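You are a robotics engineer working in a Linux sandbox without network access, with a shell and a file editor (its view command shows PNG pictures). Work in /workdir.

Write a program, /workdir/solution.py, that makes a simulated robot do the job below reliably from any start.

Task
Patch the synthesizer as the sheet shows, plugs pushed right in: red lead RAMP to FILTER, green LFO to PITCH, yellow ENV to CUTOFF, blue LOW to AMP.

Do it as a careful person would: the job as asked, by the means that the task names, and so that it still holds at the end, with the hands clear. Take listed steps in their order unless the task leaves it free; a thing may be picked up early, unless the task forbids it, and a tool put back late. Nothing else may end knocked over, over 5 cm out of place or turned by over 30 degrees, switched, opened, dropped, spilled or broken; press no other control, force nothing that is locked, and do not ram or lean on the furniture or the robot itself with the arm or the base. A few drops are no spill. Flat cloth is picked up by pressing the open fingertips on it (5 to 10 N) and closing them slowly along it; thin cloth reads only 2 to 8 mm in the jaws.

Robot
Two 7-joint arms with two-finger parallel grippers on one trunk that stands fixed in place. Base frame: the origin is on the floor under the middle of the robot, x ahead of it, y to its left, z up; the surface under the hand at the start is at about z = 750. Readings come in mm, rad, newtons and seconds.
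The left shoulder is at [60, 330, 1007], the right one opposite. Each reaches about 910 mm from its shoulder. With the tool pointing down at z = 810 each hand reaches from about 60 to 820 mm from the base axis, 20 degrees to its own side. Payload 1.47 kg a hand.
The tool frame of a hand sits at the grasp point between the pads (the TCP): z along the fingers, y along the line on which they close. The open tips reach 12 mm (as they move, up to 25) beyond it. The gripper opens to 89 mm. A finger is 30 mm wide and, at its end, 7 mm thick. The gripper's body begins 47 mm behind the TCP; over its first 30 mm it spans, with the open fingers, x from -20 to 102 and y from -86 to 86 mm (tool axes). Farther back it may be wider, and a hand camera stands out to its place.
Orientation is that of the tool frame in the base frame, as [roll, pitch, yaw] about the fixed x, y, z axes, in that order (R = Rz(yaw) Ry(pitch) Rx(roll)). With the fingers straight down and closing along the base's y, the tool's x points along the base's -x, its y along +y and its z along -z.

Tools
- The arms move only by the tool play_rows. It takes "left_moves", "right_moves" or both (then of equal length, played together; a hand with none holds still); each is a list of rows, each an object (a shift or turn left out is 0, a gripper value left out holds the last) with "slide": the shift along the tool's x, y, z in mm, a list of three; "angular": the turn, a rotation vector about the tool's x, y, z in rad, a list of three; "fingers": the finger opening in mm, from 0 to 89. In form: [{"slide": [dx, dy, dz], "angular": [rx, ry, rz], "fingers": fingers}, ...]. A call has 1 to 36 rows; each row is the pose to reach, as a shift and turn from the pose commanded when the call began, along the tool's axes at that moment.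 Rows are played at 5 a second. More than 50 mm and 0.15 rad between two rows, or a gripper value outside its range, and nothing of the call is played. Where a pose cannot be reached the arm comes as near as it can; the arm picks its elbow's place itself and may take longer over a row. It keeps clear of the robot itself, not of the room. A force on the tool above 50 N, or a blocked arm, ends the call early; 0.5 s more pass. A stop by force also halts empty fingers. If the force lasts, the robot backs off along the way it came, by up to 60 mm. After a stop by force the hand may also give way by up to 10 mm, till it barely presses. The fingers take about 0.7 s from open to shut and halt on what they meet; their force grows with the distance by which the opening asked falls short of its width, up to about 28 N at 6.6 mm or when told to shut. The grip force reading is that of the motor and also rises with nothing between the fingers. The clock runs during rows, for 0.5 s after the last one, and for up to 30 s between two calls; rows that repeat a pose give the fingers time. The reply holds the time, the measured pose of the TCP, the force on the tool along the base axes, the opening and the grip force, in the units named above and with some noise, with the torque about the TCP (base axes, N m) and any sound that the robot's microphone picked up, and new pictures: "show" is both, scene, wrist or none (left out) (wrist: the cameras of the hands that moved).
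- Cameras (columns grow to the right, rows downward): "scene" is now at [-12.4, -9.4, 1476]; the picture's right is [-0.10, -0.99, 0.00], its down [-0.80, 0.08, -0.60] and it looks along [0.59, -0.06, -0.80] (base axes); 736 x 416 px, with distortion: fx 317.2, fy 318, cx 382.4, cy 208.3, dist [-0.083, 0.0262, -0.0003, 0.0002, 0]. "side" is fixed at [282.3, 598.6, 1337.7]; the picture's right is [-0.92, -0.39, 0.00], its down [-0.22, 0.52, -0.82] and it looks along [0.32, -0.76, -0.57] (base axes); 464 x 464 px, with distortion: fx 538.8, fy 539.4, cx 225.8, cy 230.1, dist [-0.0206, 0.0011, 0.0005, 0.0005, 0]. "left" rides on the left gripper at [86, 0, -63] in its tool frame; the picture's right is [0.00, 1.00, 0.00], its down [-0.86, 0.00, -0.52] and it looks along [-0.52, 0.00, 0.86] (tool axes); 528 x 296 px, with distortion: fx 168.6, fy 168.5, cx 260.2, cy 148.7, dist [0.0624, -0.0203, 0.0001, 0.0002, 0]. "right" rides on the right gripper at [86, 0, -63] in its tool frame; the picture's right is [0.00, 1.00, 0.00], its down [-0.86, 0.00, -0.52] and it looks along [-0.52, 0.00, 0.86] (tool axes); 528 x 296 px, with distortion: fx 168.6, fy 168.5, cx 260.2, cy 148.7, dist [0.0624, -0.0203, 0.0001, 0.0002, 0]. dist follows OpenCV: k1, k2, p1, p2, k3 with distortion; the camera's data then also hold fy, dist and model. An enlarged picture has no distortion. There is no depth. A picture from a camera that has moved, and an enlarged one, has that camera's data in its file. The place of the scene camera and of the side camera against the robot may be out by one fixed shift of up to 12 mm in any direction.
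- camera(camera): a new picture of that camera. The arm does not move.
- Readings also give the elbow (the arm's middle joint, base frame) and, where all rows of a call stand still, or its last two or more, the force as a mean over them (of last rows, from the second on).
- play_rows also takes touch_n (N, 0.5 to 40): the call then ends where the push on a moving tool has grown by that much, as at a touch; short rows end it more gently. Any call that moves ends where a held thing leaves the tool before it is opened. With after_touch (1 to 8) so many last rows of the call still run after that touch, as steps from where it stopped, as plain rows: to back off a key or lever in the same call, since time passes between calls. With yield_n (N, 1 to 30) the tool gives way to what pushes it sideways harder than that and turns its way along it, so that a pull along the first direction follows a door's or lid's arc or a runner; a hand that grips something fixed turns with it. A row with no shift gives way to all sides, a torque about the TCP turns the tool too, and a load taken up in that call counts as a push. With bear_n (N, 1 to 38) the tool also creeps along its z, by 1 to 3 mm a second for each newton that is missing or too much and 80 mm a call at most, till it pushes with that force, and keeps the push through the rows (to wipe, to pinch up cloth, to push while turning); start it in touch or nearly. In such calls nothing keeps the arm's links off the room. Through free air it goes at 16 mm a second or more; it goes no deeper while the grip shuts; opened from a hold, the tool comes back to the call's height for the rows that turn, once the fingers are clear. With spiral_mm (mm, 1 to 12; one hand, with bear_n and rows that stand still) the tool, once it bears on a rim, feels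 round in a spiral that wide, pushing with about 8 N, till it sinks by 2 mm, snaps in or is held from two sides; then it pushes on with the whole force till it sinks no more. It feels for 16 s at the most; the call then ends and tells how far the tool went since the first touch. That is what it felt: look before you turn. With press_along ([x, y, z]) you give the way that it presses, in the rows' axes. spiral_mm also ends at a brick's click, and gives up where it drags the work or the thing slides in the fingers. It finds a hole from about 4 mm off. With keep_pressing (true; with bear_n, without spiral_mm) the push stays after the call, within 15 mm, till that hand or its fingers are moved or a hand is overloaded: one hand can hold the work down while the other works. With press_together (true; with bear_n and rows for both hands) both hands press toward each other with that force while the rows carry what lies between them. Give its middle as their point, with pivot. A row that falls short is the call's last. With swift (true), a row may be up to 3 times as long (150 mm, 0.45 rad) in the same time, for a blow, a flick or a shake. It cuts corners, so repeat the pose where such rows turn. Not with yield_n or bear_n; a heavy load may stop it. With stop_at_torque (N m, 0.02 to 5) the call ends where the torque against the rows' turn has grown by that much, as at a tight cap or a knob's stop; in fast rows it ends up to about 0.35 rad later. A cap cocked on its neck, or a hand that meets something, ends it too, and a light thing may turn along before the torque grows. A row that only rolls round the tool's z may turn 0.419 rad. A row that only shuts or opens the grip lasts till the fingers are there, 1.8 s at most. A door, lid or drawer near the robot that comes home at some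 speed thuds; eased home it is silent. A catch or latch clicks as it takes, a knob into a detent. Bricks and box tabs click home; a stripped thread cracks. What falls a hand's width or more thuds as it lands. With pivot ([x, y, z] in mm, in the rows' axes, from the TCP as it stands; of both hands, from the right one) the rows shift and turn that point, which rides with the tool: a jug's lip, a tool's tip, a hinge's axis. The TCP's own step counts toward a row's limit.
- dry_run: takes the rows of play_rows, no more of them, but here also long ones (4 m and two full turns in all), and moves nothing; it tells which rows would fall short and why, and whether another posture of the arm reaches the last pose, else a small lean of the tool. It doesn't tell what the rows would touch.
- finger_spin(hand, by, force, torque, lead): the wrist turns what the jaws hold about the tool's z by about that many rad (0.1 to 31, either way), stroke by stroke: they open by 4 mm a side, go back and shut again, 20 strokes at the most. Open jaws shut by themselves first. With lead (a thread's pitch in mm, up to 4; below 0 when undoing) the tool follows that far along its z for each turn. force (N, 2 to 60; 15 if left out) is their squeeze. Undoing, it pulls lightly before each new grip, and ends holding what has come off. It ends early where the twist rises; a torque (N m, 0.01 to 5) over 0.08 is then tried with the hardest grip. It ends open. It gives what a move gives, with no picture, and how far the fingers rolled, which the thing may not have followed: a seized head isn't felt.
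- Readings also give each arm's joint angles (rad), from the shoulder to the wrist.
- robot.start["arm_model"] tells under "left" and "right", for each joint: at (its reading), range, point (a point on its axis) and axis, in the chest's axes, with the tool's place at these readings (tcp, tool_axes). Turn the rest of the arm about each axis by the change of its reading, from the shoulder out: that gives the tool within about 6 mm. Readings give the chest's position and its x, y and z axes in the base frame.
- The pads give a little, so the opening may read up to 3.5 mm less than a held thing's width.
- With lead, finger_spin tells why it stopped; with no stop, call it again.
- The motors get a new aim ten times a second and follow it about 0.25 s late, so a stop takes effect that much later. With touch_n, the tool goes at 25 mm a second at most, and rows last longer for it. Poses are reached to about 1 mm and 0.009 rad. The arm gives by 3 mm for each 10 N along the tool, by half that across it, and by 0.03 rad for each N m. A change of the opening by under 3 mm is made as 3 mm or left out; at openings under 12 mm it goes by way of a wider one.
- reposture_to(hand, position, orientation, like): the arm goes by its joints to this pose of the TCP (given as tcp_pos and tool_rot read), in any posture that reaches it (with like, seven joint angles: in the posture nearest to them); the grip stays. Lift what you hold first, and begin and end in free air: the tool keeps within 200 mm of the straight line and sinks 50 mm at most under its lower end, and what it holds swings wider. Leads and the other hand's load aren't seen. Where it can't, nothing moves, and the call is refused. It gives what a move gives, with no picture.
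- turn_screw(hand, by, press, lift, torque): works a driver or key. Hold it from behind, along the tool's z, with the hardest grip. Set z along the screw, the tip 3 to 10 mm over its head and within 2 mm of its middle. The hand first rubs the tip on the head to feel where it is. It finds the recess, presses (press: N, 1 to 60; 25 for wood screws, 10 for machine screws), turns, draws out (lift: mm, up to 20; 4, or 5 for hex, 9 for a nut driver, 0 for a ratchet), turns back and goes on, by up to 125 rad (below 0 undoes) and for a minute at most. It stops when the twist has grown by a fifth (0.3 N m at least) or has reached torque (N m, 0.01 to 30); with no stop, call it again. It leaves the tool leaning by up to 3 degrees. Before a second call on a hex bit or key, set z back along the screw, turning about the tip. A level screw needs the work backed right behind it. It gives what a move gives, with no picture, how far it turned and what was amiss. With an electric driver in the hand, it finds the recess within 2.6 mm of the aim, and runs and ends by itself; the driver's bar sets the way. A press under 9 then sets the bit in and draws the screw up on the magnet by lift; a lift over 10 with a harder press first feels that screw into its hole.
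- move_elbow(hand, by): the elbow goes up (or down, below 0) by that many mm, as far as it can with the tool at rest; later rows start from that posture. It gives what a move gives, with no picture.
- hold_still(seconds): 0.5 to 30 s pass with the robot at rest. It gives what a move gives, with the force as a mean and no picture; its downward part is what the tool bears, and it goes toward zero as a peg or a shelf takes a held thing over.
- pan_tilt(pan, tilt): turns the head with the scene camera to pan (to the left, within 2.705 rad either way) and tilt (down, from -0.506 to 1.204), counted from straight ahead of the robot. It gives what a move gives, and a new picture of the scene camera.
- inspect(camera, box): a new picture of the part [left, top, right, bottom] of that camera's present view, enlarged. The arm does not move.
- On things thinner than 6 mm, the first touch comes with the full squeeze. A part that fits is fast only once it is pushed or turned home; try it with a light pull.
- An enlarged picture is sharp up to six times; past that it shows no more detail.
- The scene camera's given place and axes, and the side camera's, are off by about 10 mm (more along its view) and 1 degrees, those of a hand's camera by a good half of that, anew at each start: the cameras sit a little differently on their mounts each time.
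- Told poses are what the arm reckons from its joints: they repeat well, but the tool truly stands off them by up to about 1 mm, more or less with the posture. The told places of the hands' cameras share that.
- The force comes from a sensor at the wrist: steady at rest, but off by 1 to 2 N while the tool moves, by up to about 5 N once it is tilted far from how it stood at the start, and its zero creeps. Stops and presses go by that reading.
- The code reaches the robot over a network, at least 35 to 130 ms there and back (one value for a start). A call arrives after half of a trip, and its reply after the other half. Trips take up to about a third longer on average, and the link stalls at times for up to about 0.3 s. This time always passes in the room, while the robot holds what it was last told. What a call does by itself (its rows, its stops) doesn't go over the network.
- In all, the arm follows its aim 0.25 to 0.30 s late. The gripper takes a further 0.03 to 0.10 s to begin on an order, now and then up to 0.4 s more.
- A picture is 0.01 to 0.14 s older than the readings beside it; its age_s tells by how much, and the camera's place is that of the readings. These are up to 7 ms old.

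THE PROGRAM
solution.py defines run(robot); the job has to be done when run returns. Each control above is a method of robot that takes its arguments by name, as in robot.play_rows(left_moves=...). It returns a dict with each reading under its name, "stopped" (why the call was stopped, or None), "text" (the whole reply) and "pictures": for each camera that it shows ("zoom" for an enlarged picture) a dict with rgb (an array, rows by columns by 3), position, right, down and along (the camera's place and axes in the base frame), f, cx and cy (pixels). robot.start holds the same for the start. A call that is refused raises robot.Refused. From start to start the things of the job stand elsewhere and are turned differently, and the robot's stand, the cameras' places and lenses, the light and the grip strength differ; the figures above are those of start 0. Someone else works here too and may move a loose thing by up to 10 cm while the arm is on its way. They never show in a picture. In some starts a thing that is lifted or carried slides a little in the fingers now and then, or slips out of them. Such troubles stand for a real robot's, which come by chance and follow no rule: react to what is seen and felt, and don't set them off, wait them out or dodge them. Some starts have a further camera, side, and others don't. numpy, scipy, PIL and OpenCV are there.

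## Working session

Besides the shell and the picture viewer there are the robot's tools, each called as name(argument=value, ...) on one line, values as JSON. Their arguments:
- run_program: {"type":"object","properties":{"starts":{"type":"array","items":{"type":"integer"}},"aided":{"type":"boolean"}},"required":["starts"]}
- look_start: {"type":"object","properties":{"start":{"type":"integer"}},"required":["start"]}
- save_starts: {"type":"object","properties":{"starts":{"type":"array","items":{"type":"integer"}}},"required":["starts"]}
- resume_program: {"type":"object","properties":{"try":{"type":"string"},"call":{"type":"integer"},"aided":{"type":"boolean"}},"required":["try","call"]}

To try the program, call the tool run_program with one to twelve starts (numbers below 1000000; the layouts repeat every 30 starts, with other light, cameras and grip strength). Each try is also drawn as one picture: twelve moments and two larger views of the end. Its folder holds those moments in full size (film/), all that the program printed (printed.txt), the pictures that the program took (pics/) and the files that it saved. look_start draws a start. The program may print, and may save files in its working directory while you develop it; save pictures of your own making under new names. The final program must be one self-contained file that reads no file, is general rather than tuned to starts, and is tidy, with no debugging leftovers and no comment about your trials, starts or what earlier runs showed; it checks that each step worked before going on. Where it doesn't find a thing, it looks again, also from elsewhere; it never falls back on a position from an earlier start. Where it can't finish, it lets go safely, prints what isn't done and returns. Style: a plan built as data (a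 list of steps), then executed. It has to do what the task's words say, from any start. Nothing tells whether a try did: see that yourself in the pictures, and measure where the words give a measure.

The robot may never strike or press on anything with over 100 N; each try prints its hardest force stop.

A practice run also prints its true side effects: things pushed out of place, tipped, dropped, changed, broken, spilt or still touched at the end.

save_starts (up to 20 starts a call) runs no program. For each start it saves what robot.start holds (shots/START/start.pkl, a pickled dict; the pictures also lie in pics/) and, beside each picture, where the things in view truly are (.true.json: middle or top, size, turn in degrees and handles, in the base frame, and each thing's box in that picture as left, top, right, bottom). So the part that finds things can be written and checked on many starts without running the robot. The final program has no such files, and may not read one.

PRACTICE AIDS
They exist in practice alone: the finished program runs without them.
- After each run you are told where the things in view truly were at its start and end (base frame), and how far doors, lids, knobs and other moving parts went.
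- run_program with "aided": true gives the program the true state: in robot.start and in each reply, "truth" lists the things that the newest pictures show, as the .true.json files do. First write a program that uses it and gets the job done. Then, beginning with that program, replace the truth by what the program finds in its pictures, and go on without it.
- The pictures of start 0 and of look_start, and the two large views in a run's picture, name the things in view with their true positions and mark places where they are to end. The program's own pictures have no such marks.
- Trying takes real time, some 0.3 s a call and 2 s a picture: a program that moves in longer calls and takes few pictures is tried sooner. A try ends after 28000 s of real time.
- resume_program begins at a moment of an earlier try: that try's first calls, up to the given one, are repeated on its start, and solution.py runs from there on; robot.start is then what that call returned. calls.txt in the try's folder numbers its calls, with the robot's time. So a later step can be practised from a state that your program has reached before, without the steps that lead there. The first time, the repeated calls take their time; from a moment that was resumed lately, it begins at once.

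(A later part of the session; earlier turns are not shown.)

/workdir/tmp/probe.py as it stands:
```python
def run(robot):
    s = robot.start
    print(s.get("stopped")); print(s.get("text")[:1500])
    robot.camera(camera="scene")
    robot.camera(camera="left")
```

```bash
cd /workdir; cp tmp/final_047.py solution.py; sed -n 296,520p src/g_job.py
```

```text
    def best_grasp(self, hands, plugs, move):
        """The best way for one of the hands to take one of the plugs, straight to the jack if it can; or None.

        A lead that may run under the synthesizer is left to the hand on its side, so that the other can help.
        """
        bench, ways = self.bench, []
        for plug in plugs:
            pads = spine(plug, (5, 20, 35))[:, None] + np.outer((-12, 0, 12), unit(np.cross(plug.tail, UP)))
            cost = 6 * bench.crowding(pads.reshape(-1, 3), move.colour, 14) + 2 * len(self.missed(plug))
            floor, boxes = min(bench.panel.table, underside(plug)) + 0.3, bench.case() + bench.things(plug)
            ways += [(cost + more, plug, grip) for more, grip in grips_for(plug, boxes, floor)]
        grasps = []
        for hand in hands:
            efforts = hand.efforts([grip_chain(grip, plug) for _, plug, grip in ways], self.boxes(hand))
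            seat_cost = lru_cache(None)(lambda lean: self.seat_cost(hand, lean, move))
            handicap = sum(other is hand for _, other in self.misses)
            handicap += self.laying_cost(hand, move) if len(hands) > 1 and not move.tied else 0
            for (cost, plug, grip), effort in zip(ways, efforts):
                if effort < np.inf:
                    across = not move.tied and hand.sign * bench.panel.to_panel(plug.shoulder)[1] < -20
                    onward = seat_cost(grip.lean) if grip.start == PAD_START else DETOUR
                    cost += effort + onward + 3 * across + handicap + (hand in self.missed(plug))
                    grasps.append(Grasp(cost, hand, plug, grip, onward < DETOUR))
        return min(grasps, key=lambda grasp: grasp.cost, default=None)

    def lying_costs(self, plugs, move):
        """How poor each of these places on the table is for a plug that is to be taken up for this move."""
        bench, grip = self.bench, Grip(12 * DEG, PAD_START, 0.0, 28, 6.0)
        chains = [grip_chain(grip, plug) for plug in plugs]
        costs = np.min([hand.efforts(chains, bench.obstacles()) + self.seat_cost(hand, grip.lean, move)
                        for hand in self.hands], 0)
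        for i, plug in enumerate(plugs):
            line = spine(plug, np.linspace(-PIN, 90, 7))
            edge = min(line[:, :2].min(0) - (bench.edge, bench.wall + 120))
            gap = gaps(line, bench.case()).min()
            costs[i] += 5 * bench.crowding(line, move.colour, 50) + max(30 - edge, 0) / 20 + max(80 - gap, 0) / 15
            costs[i] += np.inf if edge < 0 or gap < 10 else 0
        return costs

    def across_cord(self, seats, end):
        """A cost for each seating pose in which the hand would stand over the cord that trails to this end."""
        angles = np.array([abs(wrap(azimuth_of(end - pos) - azimuth_of(-rot[:, 2]))) for _, (pos, rot) in seats])
        return np.maximum(75 * DEG - angles, 0) * 5

    def layings(self, hand, held, move):
        """Ways to lay down the far end of a hanging lead: their costs, their chains of poses, and the ends laid."""
        bench, ways = self.bench, []
        floor = bench.socket(move.jack).shoulder * [1, 1, 0] + UP * (bench.panel.table + RADIUS)
        bearings, inward = np.arange(-54, 55, 9) * DEG, -hand.sign * 40 * DEG
        ends = [Plug(floor - 205 * tail, tail) for tail in map(heading, bench.panel.yaw + bearings)]
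        costs = self.lying_costs(ends, Move(move.colour, move.partner, move.jack, True)) + np.abs(bearings) / 2
        for colour, earlier in self.laid:
            costs += [2 * (colour == move.colour and dist(end.shoulder, earlier) < 50) for end in ends]
        seat_costs, seats = self.seats(held, move)
        seat_costs += hand.efforts(seats, self.boxes(hand))
        for cost, end in zip(np.minimum(costs, 50), ends):
            onward, ahead = min([(2 * DETOUR, 0.0), *zip(seat_costs + self.across_cord(seats, end.shoulder),
                                                         (azimuth_of(rot[:, 2]) for _, (_, rot) in seats))])
            for azimuth, more in ((ahead, 0.0), (ahead / 2, 0.5), (0.0, 1.0), (inward, 3.0), (2 * inward, 4.0)):
                tip = (spine(end, [-PIN - 10])[0] - 110 * heading(azimuth)) * [1, 1, 0]
                chain = [(tip + along * end.tail + z * UP, tool_axes(azimuth, 30 * DEG))
                         for along, z in ((-30, HANG - 20), (60, 1075), (160, 990))]
                ways.append((cost + onward + more, chain, end))
        return zip(*ways)

    def laying_cost(self, hand, move):
        """What it costs this hand to lay out a lead that has no end in a jack; DETOUR at the most."""
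        costs, chains, _ = self.layings(hand, plug_in_hand(9 * DEG, 6.0, PAD_START), move)
        return min(DETOUR, *(costs + hand.efforts(chains, self.bench.obstacles())))

    # ---- taking hold

    def pick_up(self, grasp, move):
        """Look closely at a loose plug and take it; tell whether the hand can go on to the jack."""
        bench, colour = self.bench, move.colour
        hand, seen = grasp.hand, grasp.plug
        self.misses.append((middle(seen), hand))
        chain = grip_chain(grasp.grip, seen)
        self.go(hand, [chain])

        def look(plug, size):
            return Silhouette(hand.camera.look(around(middle(plug), size)), colour, plug.shoulder)

        silhouettes = [look(seen, 60)]
        hand.slide(*chain[1])
        silhouettes.append(look(seen, 60))
        spotted = [plug for silhouette in silhouettes
                   for likeness, plug in spot_plugs(silhouette, lambda _: underside(seen)) if likeness > LIKE_A_PLUG]
        guesses = sorted(spotted + [seen], key=lambda plug: 25.0 if plug is seen else dist(middle(plug), middle(seen)))
        plug = measure_plug(silhouettes, guesses, bench)
        others = [other for other in bench.loose[colour] if other is not seen and apart(other, plug)]
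        bench.loose[colour] = others + [plug] + ([] if move.tied else plug_beside(silhouettes, spotted, plug))
        grasp = self.best_grasp([hand], [plug], move)
        if grasp is None:
            raise Trouble(f"there is no room for the fingers round the {colour} plug")
        pos, rot = grip_pose(grasp.grip, plug)
        if np.linalg.norm(turn_between(hand.pose[1], rot)) > 0.5:
            self.go(hand, [[(pos + 120 * UP, rot), (pos, rot)]])
        hand.slide(pos + 100 * UP, rot)
        hand.grip(grasp.grip.opening)
        hand.feel_to(pos + 35 * UP, rot)
        self.close_on(hand, measure_plug(silhouettes + [look(plug, 45)], [plug], bench), grasp.grip)
        bench.loose[colour] = others
        return grasp.direct

    def close_on(self, hand, plug, grip):
        """Lower the open fingers round a plug, feeling for what it lies on, and shut them."""
        pos, rot = grip_pose(grip, plug)
        hand.feel_to(pos + 12 * UP, rot)
        clearance = placed(hull(grip.opening), pos, rot)[:, 2].min() - underside(plug)
        if hand.slide(pos - UP * (clearance + 2.5) * (clearance < 2.5), rot, step=1.5, touch=GENTLE):
            early = hand.pose[0][2] - (pos[2] - clearance)
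            if early > 3.5:
                raise Trouble("a finger came down on something beside the plug")
            plug = Plug(plug.shoulder + UP * early, plug.tail)
            hand.shift(UP * 1.0)
        self.shut_on(hand, plug)

    def shut_on(self, hand, plug):
        opening = hand.grip(0)
        if abs(opening - 2 * RADIUS) > 2.5:
            raise Trouble(f"the fingers shut to {opening:.1f} mm, which is not a plug's barrel")
        hand.take(plug)

    def unplug(self, move):
        """Pull a plug out of its jack and bring it before the synthesizer; give the hand."""
        bench, plug = self.bench, self.bench.socket(move.jack)
        front = -heading(bench.panel.yaw)
        costs, seats = self.seats(plug_in_hand(9 * DEG, 6.0, PAD_START), move)
        costs = costs + self.across_cord(seats, plug.shoulder + 200 * front)
        chains = [[(pos + way_out(rot) + lift * UP, rot) for lift in (110, 0)] + [(pos, rot)]
                  for _, (pos, rot) in seats]
        hand = min(self.hands, key=lambda hand: min([np.inf, *(costs + hand.efforts(chains, self.boxes(hand)))]))
        _, beside, seat = chains[self.go(hand, chains, costs)]
        self.refusals.append((move.jack, forward(seat[1])))
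        hand.grip(RELEASE)
        hand.feel_to(*beside)
        was_home = move.jack in bench.home
        try:
            hand.feel_to(*seat)
            self.shut_on(hand, plug)
            hand.shift(42 * UP, step=2.0, touch=FIRM)
            if was_home and not self.link.heard("pop"):
                self.snaps(hand, seat[0])
                raise Trouble(f"the plug does not come out of {move.jack}")
        except Trouble:
            if not was_home:
                bench.vacate(move.jack)
            self.let_go(hand)
            raise
        self.refusals.pop()
        bench.vacate(move.jack)
        hand.shift(90 * UP + 80 * front, step=12.0, touch=GENTLE)
        return hand

    def take_cord(self, colour):
        """Take a lead by its cord, near a plug that cannot be gripped; give the hand."""
        plug = min(self.bench.loose[colour], key=lambda plug: len(self.missed(plug)))
        away = 65 + 20 * len(self.missed(plug))
        self.misses.append((middle(plug), None))
        hand = self.pinch(middle(plug), [colour], away, 90)
        if hand is None:
            self.misses.clear()
            raise Trouble(f"there is no way to take hold of the {colour} lead")
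        return hand

    def pinch(self, target, colours, away, slack):
        """Pinch a cord of one of these colours, about `away` from the target; give the hand, or None if none is there.

        The hand then counts as holding a plug that lies at the target, in line with the cord.
        """
        bench, ways = self.bench, []
        hand, view = self.look_down(target, 240, away + 60)
        points = {colour: Silhouette(view, colour, target).spread(target[2]) for colour in COLOURS}
        coloured, boxes = np.vstack(list(points.values())), bench.case() + bench.things()
        for point, along, unclear in (strand for colour in colours for strand in strands(points[colour])):
            along = along * np.copysign(1, along @ (point - target))
            plug = Plug(point - along * (dist(point, target) + BARREL / 2), along)
            pos, off = point * [1, 1, 0] + UP * (bench.floor(point) + PAD_END + 8), abs(dist(point, target) - away)
            for rot in (tool_axes(azimuth_of(along) + back, 0) for back in (0, np.pi) if off < slack):
                x, y, _ = np.abs((coloured - point) @ rot).T
                crowded = ((x < PAD_HALF + 3) & (y > 6) & (y < RELEASE / 2 + 10)).sum() > 10
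                gap = gaps(placed(hull(RELEASE), pos + np.outer((0, 20, 50), UP), rot), boxes).min()
                if gap > 0.5:
                    ways.append((off / 15 + 4 * crowded + 6 * unclear + max(6 - gap, 0) / 2, pos, rot, plug))
        if not ways:
            return None
        costs, places, axes, plugs = zip(*sorted(ways, key=lambda way: way[0])[:40])
        best = self.go(hand, [[(pos + 120 * UP, rot), (pos, rot)] for pos, rot in zip(places, axes)], costs)
        hand.grip(RELEASE)
        hand.feel_to(places[best], axes[best])
        hand.shift(-12 * UP, step=1.0, touch=GENTLE)
        hand.shift(0.7 * UP)
        if not 1.5 < hand.grip(0) < 2 * RADIUS + 2:
            raise Trouble("the fingers missed the cord")
        hand.take(plugs[best])
        return hand

    def clear_jack(self, jack):
        """If a cord lies across a jack, lift it and let it fall to the back."""
        self.blocked.remove(jack)
        hand = self.pinch(self.bench.socket(jack).shoulder, set(self.bench.seated.values()), 0, 14)
        if hand is not None:
            hand.shift(120 * UP, step=6.0, touch=GENTLE)
            hand.shift(110 * heading(self.bench.panel.yaw), step=6.0, touch=GENTLE)
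            hand.grip(30)
            hand.shift(80 * UP, touch=GENTLE)

    # ---- freeing a lead

    def raise_lead(self, hand, force):
        """Lift the held plug till its lead hangs, turning about the shoulder; tell whether the cord caught."""
        while hand.pose[0][2] < HANG - 10:
            pos, rot = hand.pose
            if pos[2] < TABLE_Z + 140:
                goal = pos * [1, 1, 0] + UP * (TABLE_Z + 150), rot
            else:
                arm = pos - hand.arm.point[1]
                angle = min(HANG - pos[2], 110) / np.hypot(*arm[:2])
                swing = turn(unit(np.cross(arm, UP)) * angle)
                goal = pos - arm + swing @ arm, swing @ rot
            if hand.slide(*goal, step=12.0, touch=force):
                hand.shift(-15 * UP)
                return True
            if hand.pose[0][2] < pos[2] + 5:
```

```bash
cd /workdir; cp tmp/probe.py solution.py
```

```text
(no output)
```

resume_program(try="047_start1055", call=181, aided=true)

```text
start 1055: the program ran to its end; ended at 409 s after 2 calls; force stops 0; side effects: green patch a is still touched; red patch is still touched; picture: runs/053_start1055/film.png
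truly, at the start (base frame, mm): red patch lead middle [623.0, 289.0, 753.0]; red plug middle [494.0, 316.0, 757.0], turned 87.0 degrees; red plug middle [492.0, 274.0, 757.0], turned 87.0 degrees; green patch lead middle [610.0, 141.0, 753.0]; green plug middle [481.0, 117.0, 757.0], turned 109.0 degrees; green plug middle [495.0, 78.0, 757.0], turned 110.0 degrees; yellow patch lead middle [631.0, -131.0, 753.0]; yellow plug middle [501.0, -97.0, 757.0], turned 93.0 degrees; yellow plug middle [504.0, -139.0, 757.0], turned 94.0 degrees; blue patch lead middle [736.0, -340.0, 753.0]; blue plug middle [627.0, -267.0, 757.0], turned 65.0 degrees; blue plug middle [609.0, -306.0, 757.0], turned 66.0 degrees; synthesizer tune knob middle [738.0, 95.0, 814.0], turned to 135.0 degrees (shut 0.0, open 270.0); patch synthesizer middle [672.0, 19.0, 779.0], turned -97.0 degrees; synthesizer speed knob middle [731.0, 39.0, 814.0], turned to 135.0 degrees (shut 0.0, open 270.0); synthesizer decay knob middle [724.0, -16.0, 814.0], turned to 135.0 degrees (shut 0.0, open 270.0)
truly, at the end (base frame, mm): red patch lead middle [625.0, 68.0, 836.0]; red plug middle [682.0, 107.0, 813.0], turned -97.0 degrees; red plug middle [629.0, 68.0, 813.0], turned 12.0 degrees; green patch lead middle [655.0, 53.0, 931.0]; green plug middle [671.0, 17.0, 813.0], turned 18.0 degrees; green plug middle [634.0, 113.0, 813.0], turned 12.0 degrees; yellow patch lead middle [631.0, -131.0, 753.0]; yellow plug middle [501.0, -97.0, 757.0], turned 92.0 degrees; yellow plug middle [504.0, -139.0, 757.0], turned 94.0 degrees; blue patch lead middle [736.0, -340.0, 753.0]; blue plug middle [627.0, -267.0, 757.0], turned 65.0 degrees; blue plug middle [609.0, -306.0, 757.0], turned 66.0 degrees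; patch synthesizer middle [671.0, 17.0, 779.0], turned -97.0 degrees; synthesizer decay knob middle [723.0, -18.0, 814.0], turned to 135.0 degrees (shut 0.0, open 270.0); synthesizer speed knob middle [730.0, 38.0, 814.0], turned to 135.0 degrees (shut 0.0, open 270.0); synthesizer level knob middle [716.0, -73.0, 814.0], turned to 135.0 degrees (shut 0.0, open 270.0)
truly, parts that move: synthesizer tune knob turns from 0 (shut) to 270 (open) degrees: 135 at the start, 135 to 135 on the way, 135 at the end; synthesizer speed knob turns from 0 (shut) to 270 (open) degrees: 135 at the start, 135 to 135 on the way, 135 at the end; synthesizer decay knob turns from 0 (shut) to 270 (open) degrees: 135 at the start, 135 to 135 on the way, 135 at the end; synthesizer level knob turns from 0 (shut) to 270 (open) degrees: 135 at the start, 135 to 135 on the way, 135 at the end
stopped in row 4 (left hand): it sank and bears again, or is held from two sides; the commanded pose is now the measured one
time: 408.5
left_tcp_pos: [649.9, 10.5, 827.8]
left_tool_rot: [-3.073, -1.532, 0.22]
left_wrist_force: [4.7, -4.7, -2.3]
left_mean force: [2.01, -4.09, 9.4]
left_wrist_torque: [-0.08, -0.24, 0.61]
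left_opening: 14.0
left_grasp_force: 24.7
left_joint angles: [1.044, 0.881, -0.3, 1.745, -1.834, 1.133, 2.705]
left_elbow: [203.1, 115.0, 1154.2]
right_tcp_pos: [340.0, -345.1, 1130.2]
right_tool_rot: [3.138, 0.0, 0.0]
right_wrist_force: [0.4, 0.6, 0.2]
right_mean force: [0.36, 0.6, 0.19]
right_wrist_torque: [-0.11, 0.05, -0.01]
right_opening: 29.9
right_grasp_force: 0.0
right_joint angles: [0.457, -0.682, -0.309, 2.124, -0.197, 1.676, 0.194]
right_elbow: [-64.0, -409.1, 1266.1]
left joints allow a turn about the tool's z of: [5.76, -0.349]
the left tool went since the first touch: [-0.7, -1.1, -23.1]
chest position: [-0.1, -0.1, 1007.1]
chest axes: [[1.0, 0.0, -0.0001], [0.0, 1.0, 0.0001], [0.0001, -0.0001, 1.0]]
head pan, tilt: [0.0, 0.902]
heard: snap
stopped in row 4 (left hand): it sank and bears again, or is held from two sides; the commanded pose is now the measured one
```

```bash
cd /workdir; cp tmp/final_047.py solution.py; sed -n 158,205p runs/052_start1055/calls.txt | awk '{printf "%s:%s:%s  ", $1,$2,$4; if (NR%6==0) print ""}'
```

```text
158:362.8:reposture_to  159:364.0:reposture_to  160:365.6:play_rows  161:365.7:inspect  162:367.1:play_rows  163:367.1:inspect  
164:369.0:play_rows  165:370.4:play_rows  166:373.8:play_rows  167:373.9:inspect  168:375.8:play_rows  169:378.2:play_rows  
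170:379.8:play_rows  171:385.0:play_rows  172:387.8:reposture_to  173:389.9:reposture_to  174:390.7:play_rows  175:393.5:play_rows  
176:393.5:inspect  177:393.6:inspect  178:396.7:play_rows  179:397.9:play_rows  180:402.6:play_rows  181:409.8:play_rows  
182:411.4:play_rows  183:413.2:play_rows  184:419.4:play_rows  185:425.4:play_rows  186:428.1:reposture_to  187:428.9:play_rows  
188:429.0:inspect  189:429.4:inspect  190:433.5:reposture_to  191:434.3:play_rows  192:434.4:inspect  193:435.8:play_rows  
194:435.9:inspect  195:437.8:play_rows  196:439.2:play_rows  197:442.6:play_rows  198:442.7:inspect  199:444.5:play_rows  
200:447.4:play_rows  201:448.4:play_rows  202:450.3:play_rows  203:452.3:play_rows  204:452.4:camera  205:452.4:camera  
```

```bash
cd /workdir; cp tmp/probe.py solution.py
```

```text
(no output)
```

resume_program(try="047_start1055", call=200, aided=true)

```text
start 1055: the program ran to its end; ended at 446 s after 2 calls; force stops 0; side effects: none; picture: runs/054_start1055/film.png
truly, at the start (base frame, mm): red patch lead middle [623.0, 289.0, 753.0]; red plug middle [494.0, 316.0, 757.0], turned 87.0 degrees; red plug middle [492.0, 274.0, 757.0], turned 87.0 degrees; green patch lead middle [610.0, 141.0, 753.0]; green plug middle [481.0, 117.0, 757.0], turned 109.0 degrees; green plug middle [495.0, 78.0, 757.0], turned 110.0 degrees; yellow patch lead middle [631.0, -131.0, 753.0]; yellow plug middle [501.0, -97.0, 757.0], turned 93.0 degrees; yellow plug middle [504.0, -139.0, 757.0], turned 94.0 degrees; blue patch lead middle [736.0, -340.0, 753.0]; blue plug middle [627.0, -267.0, 757.0], turned 65.0 degrees; blue plug middle [609.0, -306.0, 757.0], turned 66.0 degrees; synthesizer tune knob middle [738.0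, 95.0, 814.0], turned to 135.0 degrees (shut 0.0, open 270.0); patch synthesizer middle [672.0, 19.0, 779.0], turned -97.0 degrees; synthesizer speed knob middle [731.0, 39.0, 814.0], turned to 135.0 degrees (shut 0.0, open 270.0); synthesizer decay knob middle [724.0, -16.0, 814.0], turned to 135.0 degrees (shut 0.0, open 270.0)
truly, at the end (base frame, mm): red patch lead middle [622.0, 64.0, 837.0]; red plug middle [682.0, 107.0, 813.0], turned -97.0 degrees; red plug middle [629.0, 68.0, 813.0], turned 12.0 degrees; green patch lead middle [655.0, 53.0, 931.0]; green plug middle [671.0, 17.0, 813.0], turned 18.0 degrees; green plug middle [634.0, 113.0, 813.0], turned 12.0 degrees; yellow patch lead middle [631.0, -131.0, 753.0]; yellow plug middle [501.0, -97.0, 757.0], turned 92.0 degrees; yellow plug middle [504.0, -139.0, 757.0], turned 94.0 degrees; blue patch lead middle [736.0, -340.0, 753.0]; blue plug middle [627.0, -267.0, 757.0], turned 65.0 degrees; blue plug middle [609.0, -306.0, 757.0], turned 66.0 degrees; patch synthesizer middle [671.0, 17.0, 779.0], turned -97.0 degrees; synthesizer level knob middle [716.0, -73.0, 814.0], turned to 135.0 degrees (shut 0.0, open 270.0); synthesizer decay knob middle [723.0, -18.0, 814.0], turned to 135.0 degrees (shut 0.0, open 270.0); synthesizer speed knob middle [730.0, 38.0, 814.0], turned to 135.0 degrees (shut 0.0, open 270.0)
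truly, parts that move: synthesizer tune knob turns from 0 (shut) to 270 (open) degrees: 135 at the start, 135 to 135 on the way, 135 at the end; synthesizer speed knob turns from 0 (shut) to 270 (open) degrees: 135 at the start, 135 to 135 on the way, 135 at the end; synthesizer decay knob turns from 0 (shut) to 270 (open) degrees: 135 at the start, 135 to 135 on the way, 135 at the end; synthesizer level knob turns from 0 (shut) to 270 (open) degrees: 135 at the start, 135 to 135 on the way, 135 at the end
stopped in row 12 (right hand): the force on the tool changed by as much as was asked; the commanded pose now lies on the row's line, as far along as the tool got
time: 446.2
left_tcp_pos: [339.9, 344.7, 1129.5]
left_tool_rot: [-3.138, 0.002, 0.002]
left_wrist_force: [0.2, -0.5, -0.1]
left_wrist_torque: [0.06, 0.04, 0.01]
left_opening: 23.7
left_grasp_force: 0.1
left_joint angles: [1.222, -0.972, -0.623, 2.082, -0.534, 1.888, 0.658]
left_elbow: [13.9, 545.1, 1206.9]
right_tcp_pos: [521.8, -98.4, 777.6]
right_tool_rot: [-3.136, 0.143, 0.03]
right_wrist_force: [0.0, 0.0, -0.1]
right_wrist_torque: [-0.04, 0.05, -0.01]
right_opening: 26.8
right_grasp_force: 0.3
right_joint angles: [0.464, 0.508, -0.023, 1.911, 0.096, 0.855, 0.346]
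right_elbow: [228.9, -246.9, 1237.0]
right joints allow a turn about the tool's z of: [3.316, -4.014]
chest position: [-0.1, -0.0, 1007.1]
chest axes: [[1.0, 0.0, 0.0], [0.0, 1.0, 0.0], [0.0, 0.0, 1.0]]
head pan, tilt: [0.0, 0.902]
stopped in row 12 (right hand): the force on the tool changed by as much as was asked; the commanded pose now lies on the row's line, as far along as the tool got
```

```bash
cd /workdir; cp tmp/final_047.py solution.py; grep -h "above 50\|force on the tool rose\|too" runs/04[3-6]*/calls.log 2>/dev/null | grep -v "as much as was asked" | head
```

```text
169 397.7 push_home play_rows l [576.7, -22.4, 838.7] F[0.1, -0.5, -1.3] op 0.0 22.9 q[ 0.7  0.7  0.2  2.  -2.1  1.3  2.6] {'bear_n': 25.0}  stopped in row 4 (left hand): the held thing left the tool; the commanded pose is now the measured one [[-4.6, 4.3, -10.3]]
324 748.2 carry reposture_to r [555.1, -121.8, 951.4] F[1.4, 0.5, -1.3] op 0.0 21.7 q[ 0.2  0.2 -0.2  2.   1.   1.2 -2.1]  thud stopped (right hand): the held thing left the tool; the commanded pose is now the measured one 
395 907.6 find_hole play_rows r [647.3, -93.0, 849.2] F[-1.0, 0.6, 0.4] op 0.0 22.0 q[-0.   0.7  0.1  1.8  1.7  1.2 -2.6] {'bear_n': 4.0}  stopped in row 4 (right hand): the held thing left the tool; the commanded pose is now the measured one [[2.8, -1.0, -6.8]]
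205 450.9 find_hole play_rows r [523.1, -156.2, 842.3] F[0.2, -1.1, 0.7] op 0.0 18.6 q[-0.2  0.7  0.   1.9  1.2  1.6 -2.6] {'bear_n': 4.0}  stopped in row 4 (right hand): the held thing left the tool; the commanded pose is now the measured one [[0.6, -7.0, -13.0]]
365 866.1 carry reposture_to r [534.5, -183.1, 940.9] F[-1.5, -1.8, 0.5] op 0.0 22.8 q[ 0.2 -0.  -0.1  2.3  1.1  0.8 -1.4]  thud stopped (right hand): the held thing left the tool; the commanded pose is now the measured one 
370 839.6 put_down play_rows l [539.3, -25.9, 916.4] F[-0.3, 0.0, -0.7] op 0.0 22.9 q[ 0.7  0.4  0.1  1.7 -0.5  1.1 -1. ] {'touch_n': 4.0}  stopped in row 1 (left hand): the held thing left the tool; the commanded pose is now the measured one 
```

```bash
cd /workdir; cp tmp/probe.py solution.py
```

```text
(no output)
```

resume_program(try="047_start1055", call=202, aided=true)

```text
start 1055: the program ran to its end; ended at 449 s after 2 calls; force stops 0; side effects: yellow patch a is still touched; picture: runs/055_start1055/film.png
truly, at the start (base frame, mm): red patch lead middle [623.0, 289.0, 753.0]; red plug middle [494.0, 316.0, 757.0], turned 87.0 degrees; red plug middle [492.0, 274.0, 757.0], turned 87.0 degrees; green patch lead middle [610.0, 141.0, 753.0]; green plug middle [481.0, 117.0, 757.0], turned 109.0 degrees; green plug middle [495.0, 78.0, 757.0], turned 110.0 degrees; yellow patch lead middle [631.0, -131.0, 753.0]; yellow plug middle [501.0, -97.0, 757.0], turned 93.0 degrees; yellow plug middle [504.0, -139.0, 757.0], turned 94.0 degrees; blue patch lead middle [736.0, -340.0, 753.0]; blue plug middle [627.0, -267.0, 757.0], turned 65.0 degrees; blue plug middle [609.0, -306.0, 757.0], turned 66.0 degrees; synthesizer tune knob middle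 [738.0, 95.0, 814.0], turned to 135.0 degrees (shut 0.0, open 270.0); patch synthesizer middle [672.0, 19.0, 779.0], turned -97.0 degrees; synthesizer speed knob middle [731.0, 39.0, 814.0], turned to 135.0 degrees (shut 0.0, open 270.0); synthesizer decay knob middle [724.0, -16.0, 814.0], turned to 135.0 degrees (shut 0.0, open 270.0)
truly, at the end (base frame, mm): red patch lead middle [622.0, 64.0, 837.0]; red plug middle [682.0, 107.0, 813.0], turned -97.0 degrees; red plug middle [629.0, 68.0, 813.0], turned 12.0 degrees; green patch lead middle [655.0, 53.0, 931.0]; green plug middle [671.0, 17.0, 813.0], turned 18.0 degrees; green plug middle [634.0, 113.0, 813.0], turned 12.0 degrees; yellow patch lead middle [631.0, -131.0, 753.0]; yellow plug middle [501.0, -99.0, 757.0], turned 91.0 degrees; yellow plug middle [504.0, -139.0, 757.0], turned 94.0 degrees; blue patch lead middle [736.0, -340.0, 753.0]; blue plug middle [627.0, -267.0, 757.0], turned 65.0 degrees; blue plug middle [609.0, -306.0, 757.0], turned 66.0 degrees; patch synthesizer middle [671.0, 17.0, 779.0], turned -97.0 degrees; synthesizer level knob middle [716.0, -73.0, 814.0], turned to 135.0 degrees (shut 0.0, open 270.0); synthesizer decay knob middle [723.0, -18.0, 814.0], turned to 135.0 degrees (shut 0.0, open 270.0); synthesizer speed knob middle [730.0, 38.0, 814.0], turned to 135.0 degrees (shut 0.0, open 270.0)
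truly, parts that move: synthesizer tune knob turns from 0 (shut) to 270 (open) degrees: 135 at the start, 135 to 135 on the way, 135 at the end; synthesizer speed knob turns from 0 (shut) to 270 (open) degrees: 135 at the start, 135 to 135 on the way, 135 at the end; synthesizer decay knob turns from 0 (shut) to 270 (open) degrees: 135 at the start, 135 to 135 on the way, 135 at the end; synthesizer level knob turns from 0 (shut) to 270 (open) degrees: 135 at the start, 135 to 135 on the way, 135 at the end
None
time: 449.0
left_tcp_pos: [339.9, 344.7, 1129.5]
left_tool_rot: [-3.138, 0.002, 0.002]
left_wrist_force: [0.4, -0.6, -0.1]
left_mean force: [0.27, -0.52, -0.14]
left_wrist_torque: [0.07, 0.07, 0.0]
left_opening: 23.7
left_grasp_force: 0.0
left_joint angles: [1.222, -0.972, -0.623, 2.082, -0.534, 1.888, 0.658]
left_elbow: [14.1, 545.0, 1207.2]
right_tcp_pos: [521.6, -98.5, 778.5]
right_tool_rot: [-3.136, 0.143, 0.032]
right_wrist_force: [0.0, 0.5, -0.3]
right_mean force: [0.11, 0.41, -0.34]
right_wrist_torque: [-0.07, 0.02, 0.0]
right_opening: 14.0
right_grasp_force: 25.0
right_joint angles: [0.464, 0.506, -0.023, 1.911, 0.096, 0.857, 0.346]
right_elbow: [229.0, -247.1, 1238.1]
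right joints allow a turn about the tool's z of: [3.316, -4.014]
chest position: [-0.1, -0.0, 1007.1]
chest axes: [[1.0, 0.0, 0.0], [0.0, 1.0, 0.0], [0.0, 0.0, 1.0]]
head pan, tilt: [0.0, 0.902]
```

```bash
cd /workdir; cp tmp/final_047.py solution.py; grep -h "close_on" runs/04[0-8]*/calls.log 2>/dev/null | grep "op 1[2-5]" | grep -v touch_n | sed -E 's/.*F\[([^]]*)\].*/\1/' | awk -F, '{print $3+0}' | sort -n | awk '{a[NR]=$1} END{print NR, "grips; Fz min", a[1], "median", a[int(NR/2)], "p90", a[int(NR*0.9)], "p99", a[int(NR*0.99)], "max", a[NR]}'; grep -h "close_on" runs/0[34]*/calls.log | grep stopped | grep -v "as much as was asked" | head
```

```text
219 grips; Fz min -0.9 median 0.1 p90 0.8 p99 4 max 5.2
```

```bash
cd /workdir; cmp solution.py runs/047_start1055/solution.py && echo final-in-place; grep -n -A14 "yellow CUTOFF" runs/048_start1055/out.txt | cut -c1-220; ls runs/047_start1055/pics | sed -n 60,100p | tr '\n' ' '; ls runs/052_start1055/pics
```

```text
final-in-place
60:[191 438] ==  yellow CUTOFF ENV
61-[191 438]   grasp right lean 9 (0.0, 28, 6.0) cost 0.9  [ 502.7 -137.9  758.3] [10.   0.2  0.1] err along/across/z [5.3 0.9 1.4] yaw -3 slope 0/0
62-[196 446]   grasp right lean 9 (0.0, 28, 6.0) cost 4.0  [ 499.9 -141.1  757.9] [10.   0.6  0. ] err along/across/z [ 2.3 -1.9  0.9] yaw -1 slope 0/0
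63-[204 461]   shut 14.0 24.6 err along/across/z [ 2.2 -1.7  1. ] yaw -0 slope 0/1 dz [-0.   0.4  0. ]
64-[208 481]   raised 4.0  [ 497.9 -151.2 1207.8]
65-[213 492]   laid [414.5   4.5 757.9]
66-[215 496]   carried az 97 [-0.   0.6  0.2  1.7  1.5  1.3 -2.4]
67-[216 496]   swivel 3 0.83
68-[217 496]   jack [-0.6 -0.5  0. ]
69-[217 496]   hold err [ 0.1 -0.4  2.5] tilt 2/0 
70-[221 515]   hole True [ 0.2  1.6 14.2]
71-[222 524]   *  523.5 push_home play_rows r [616.4, -42.4, 829.7] F[-1.6, 2.7, 4.9] op 14.0 25.4 q[-0.1  0.9  0.2  1.7  1.5  1.3 -2.6] {'bear_n': 25.0} snap row 4 (right hand): it sank and bears again, or is held from 
72-[225 533]   inserted
73-[230 543] survey [670.1  17.   -7.4] 5 y484,5,37 b624,-264,-24 b608,-302,-24
74-[230 543] ==  yellow ENV CUTOFF
136_zoom.png 138_zoom.json 138_zoom.png 142_zoom.json 142_zoom.png 177_zoom.json 177_zoom.png 178_zoom.json 178_zoom.png 191_zoom.json 191_zoom.png 192_zoom.json 192_zoom.png 196_zoom.json 196_zoom.png 199_zoom.json 199_zoom.png 203_zoom.json 203_zoom.png 213_zoom.json 213_zoom.png 214_zoom.json 214_zoom.png 226_zoom.json 226_zoom.png 227_zoom.json 227_zoom.png 231_zoom.json 231_zoom.png 233_zoom.json 233_zoom.png 237_zoom.json 237_zoom.png 270_zoom.json 270_zoom.png 271_zoom.json 271_zoom.png 284_zoom.json 284_zoom.png 285_zoom.json 285_zoom.png 246_scene.json
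246_scene.png
247_left.json
247_left.png
```

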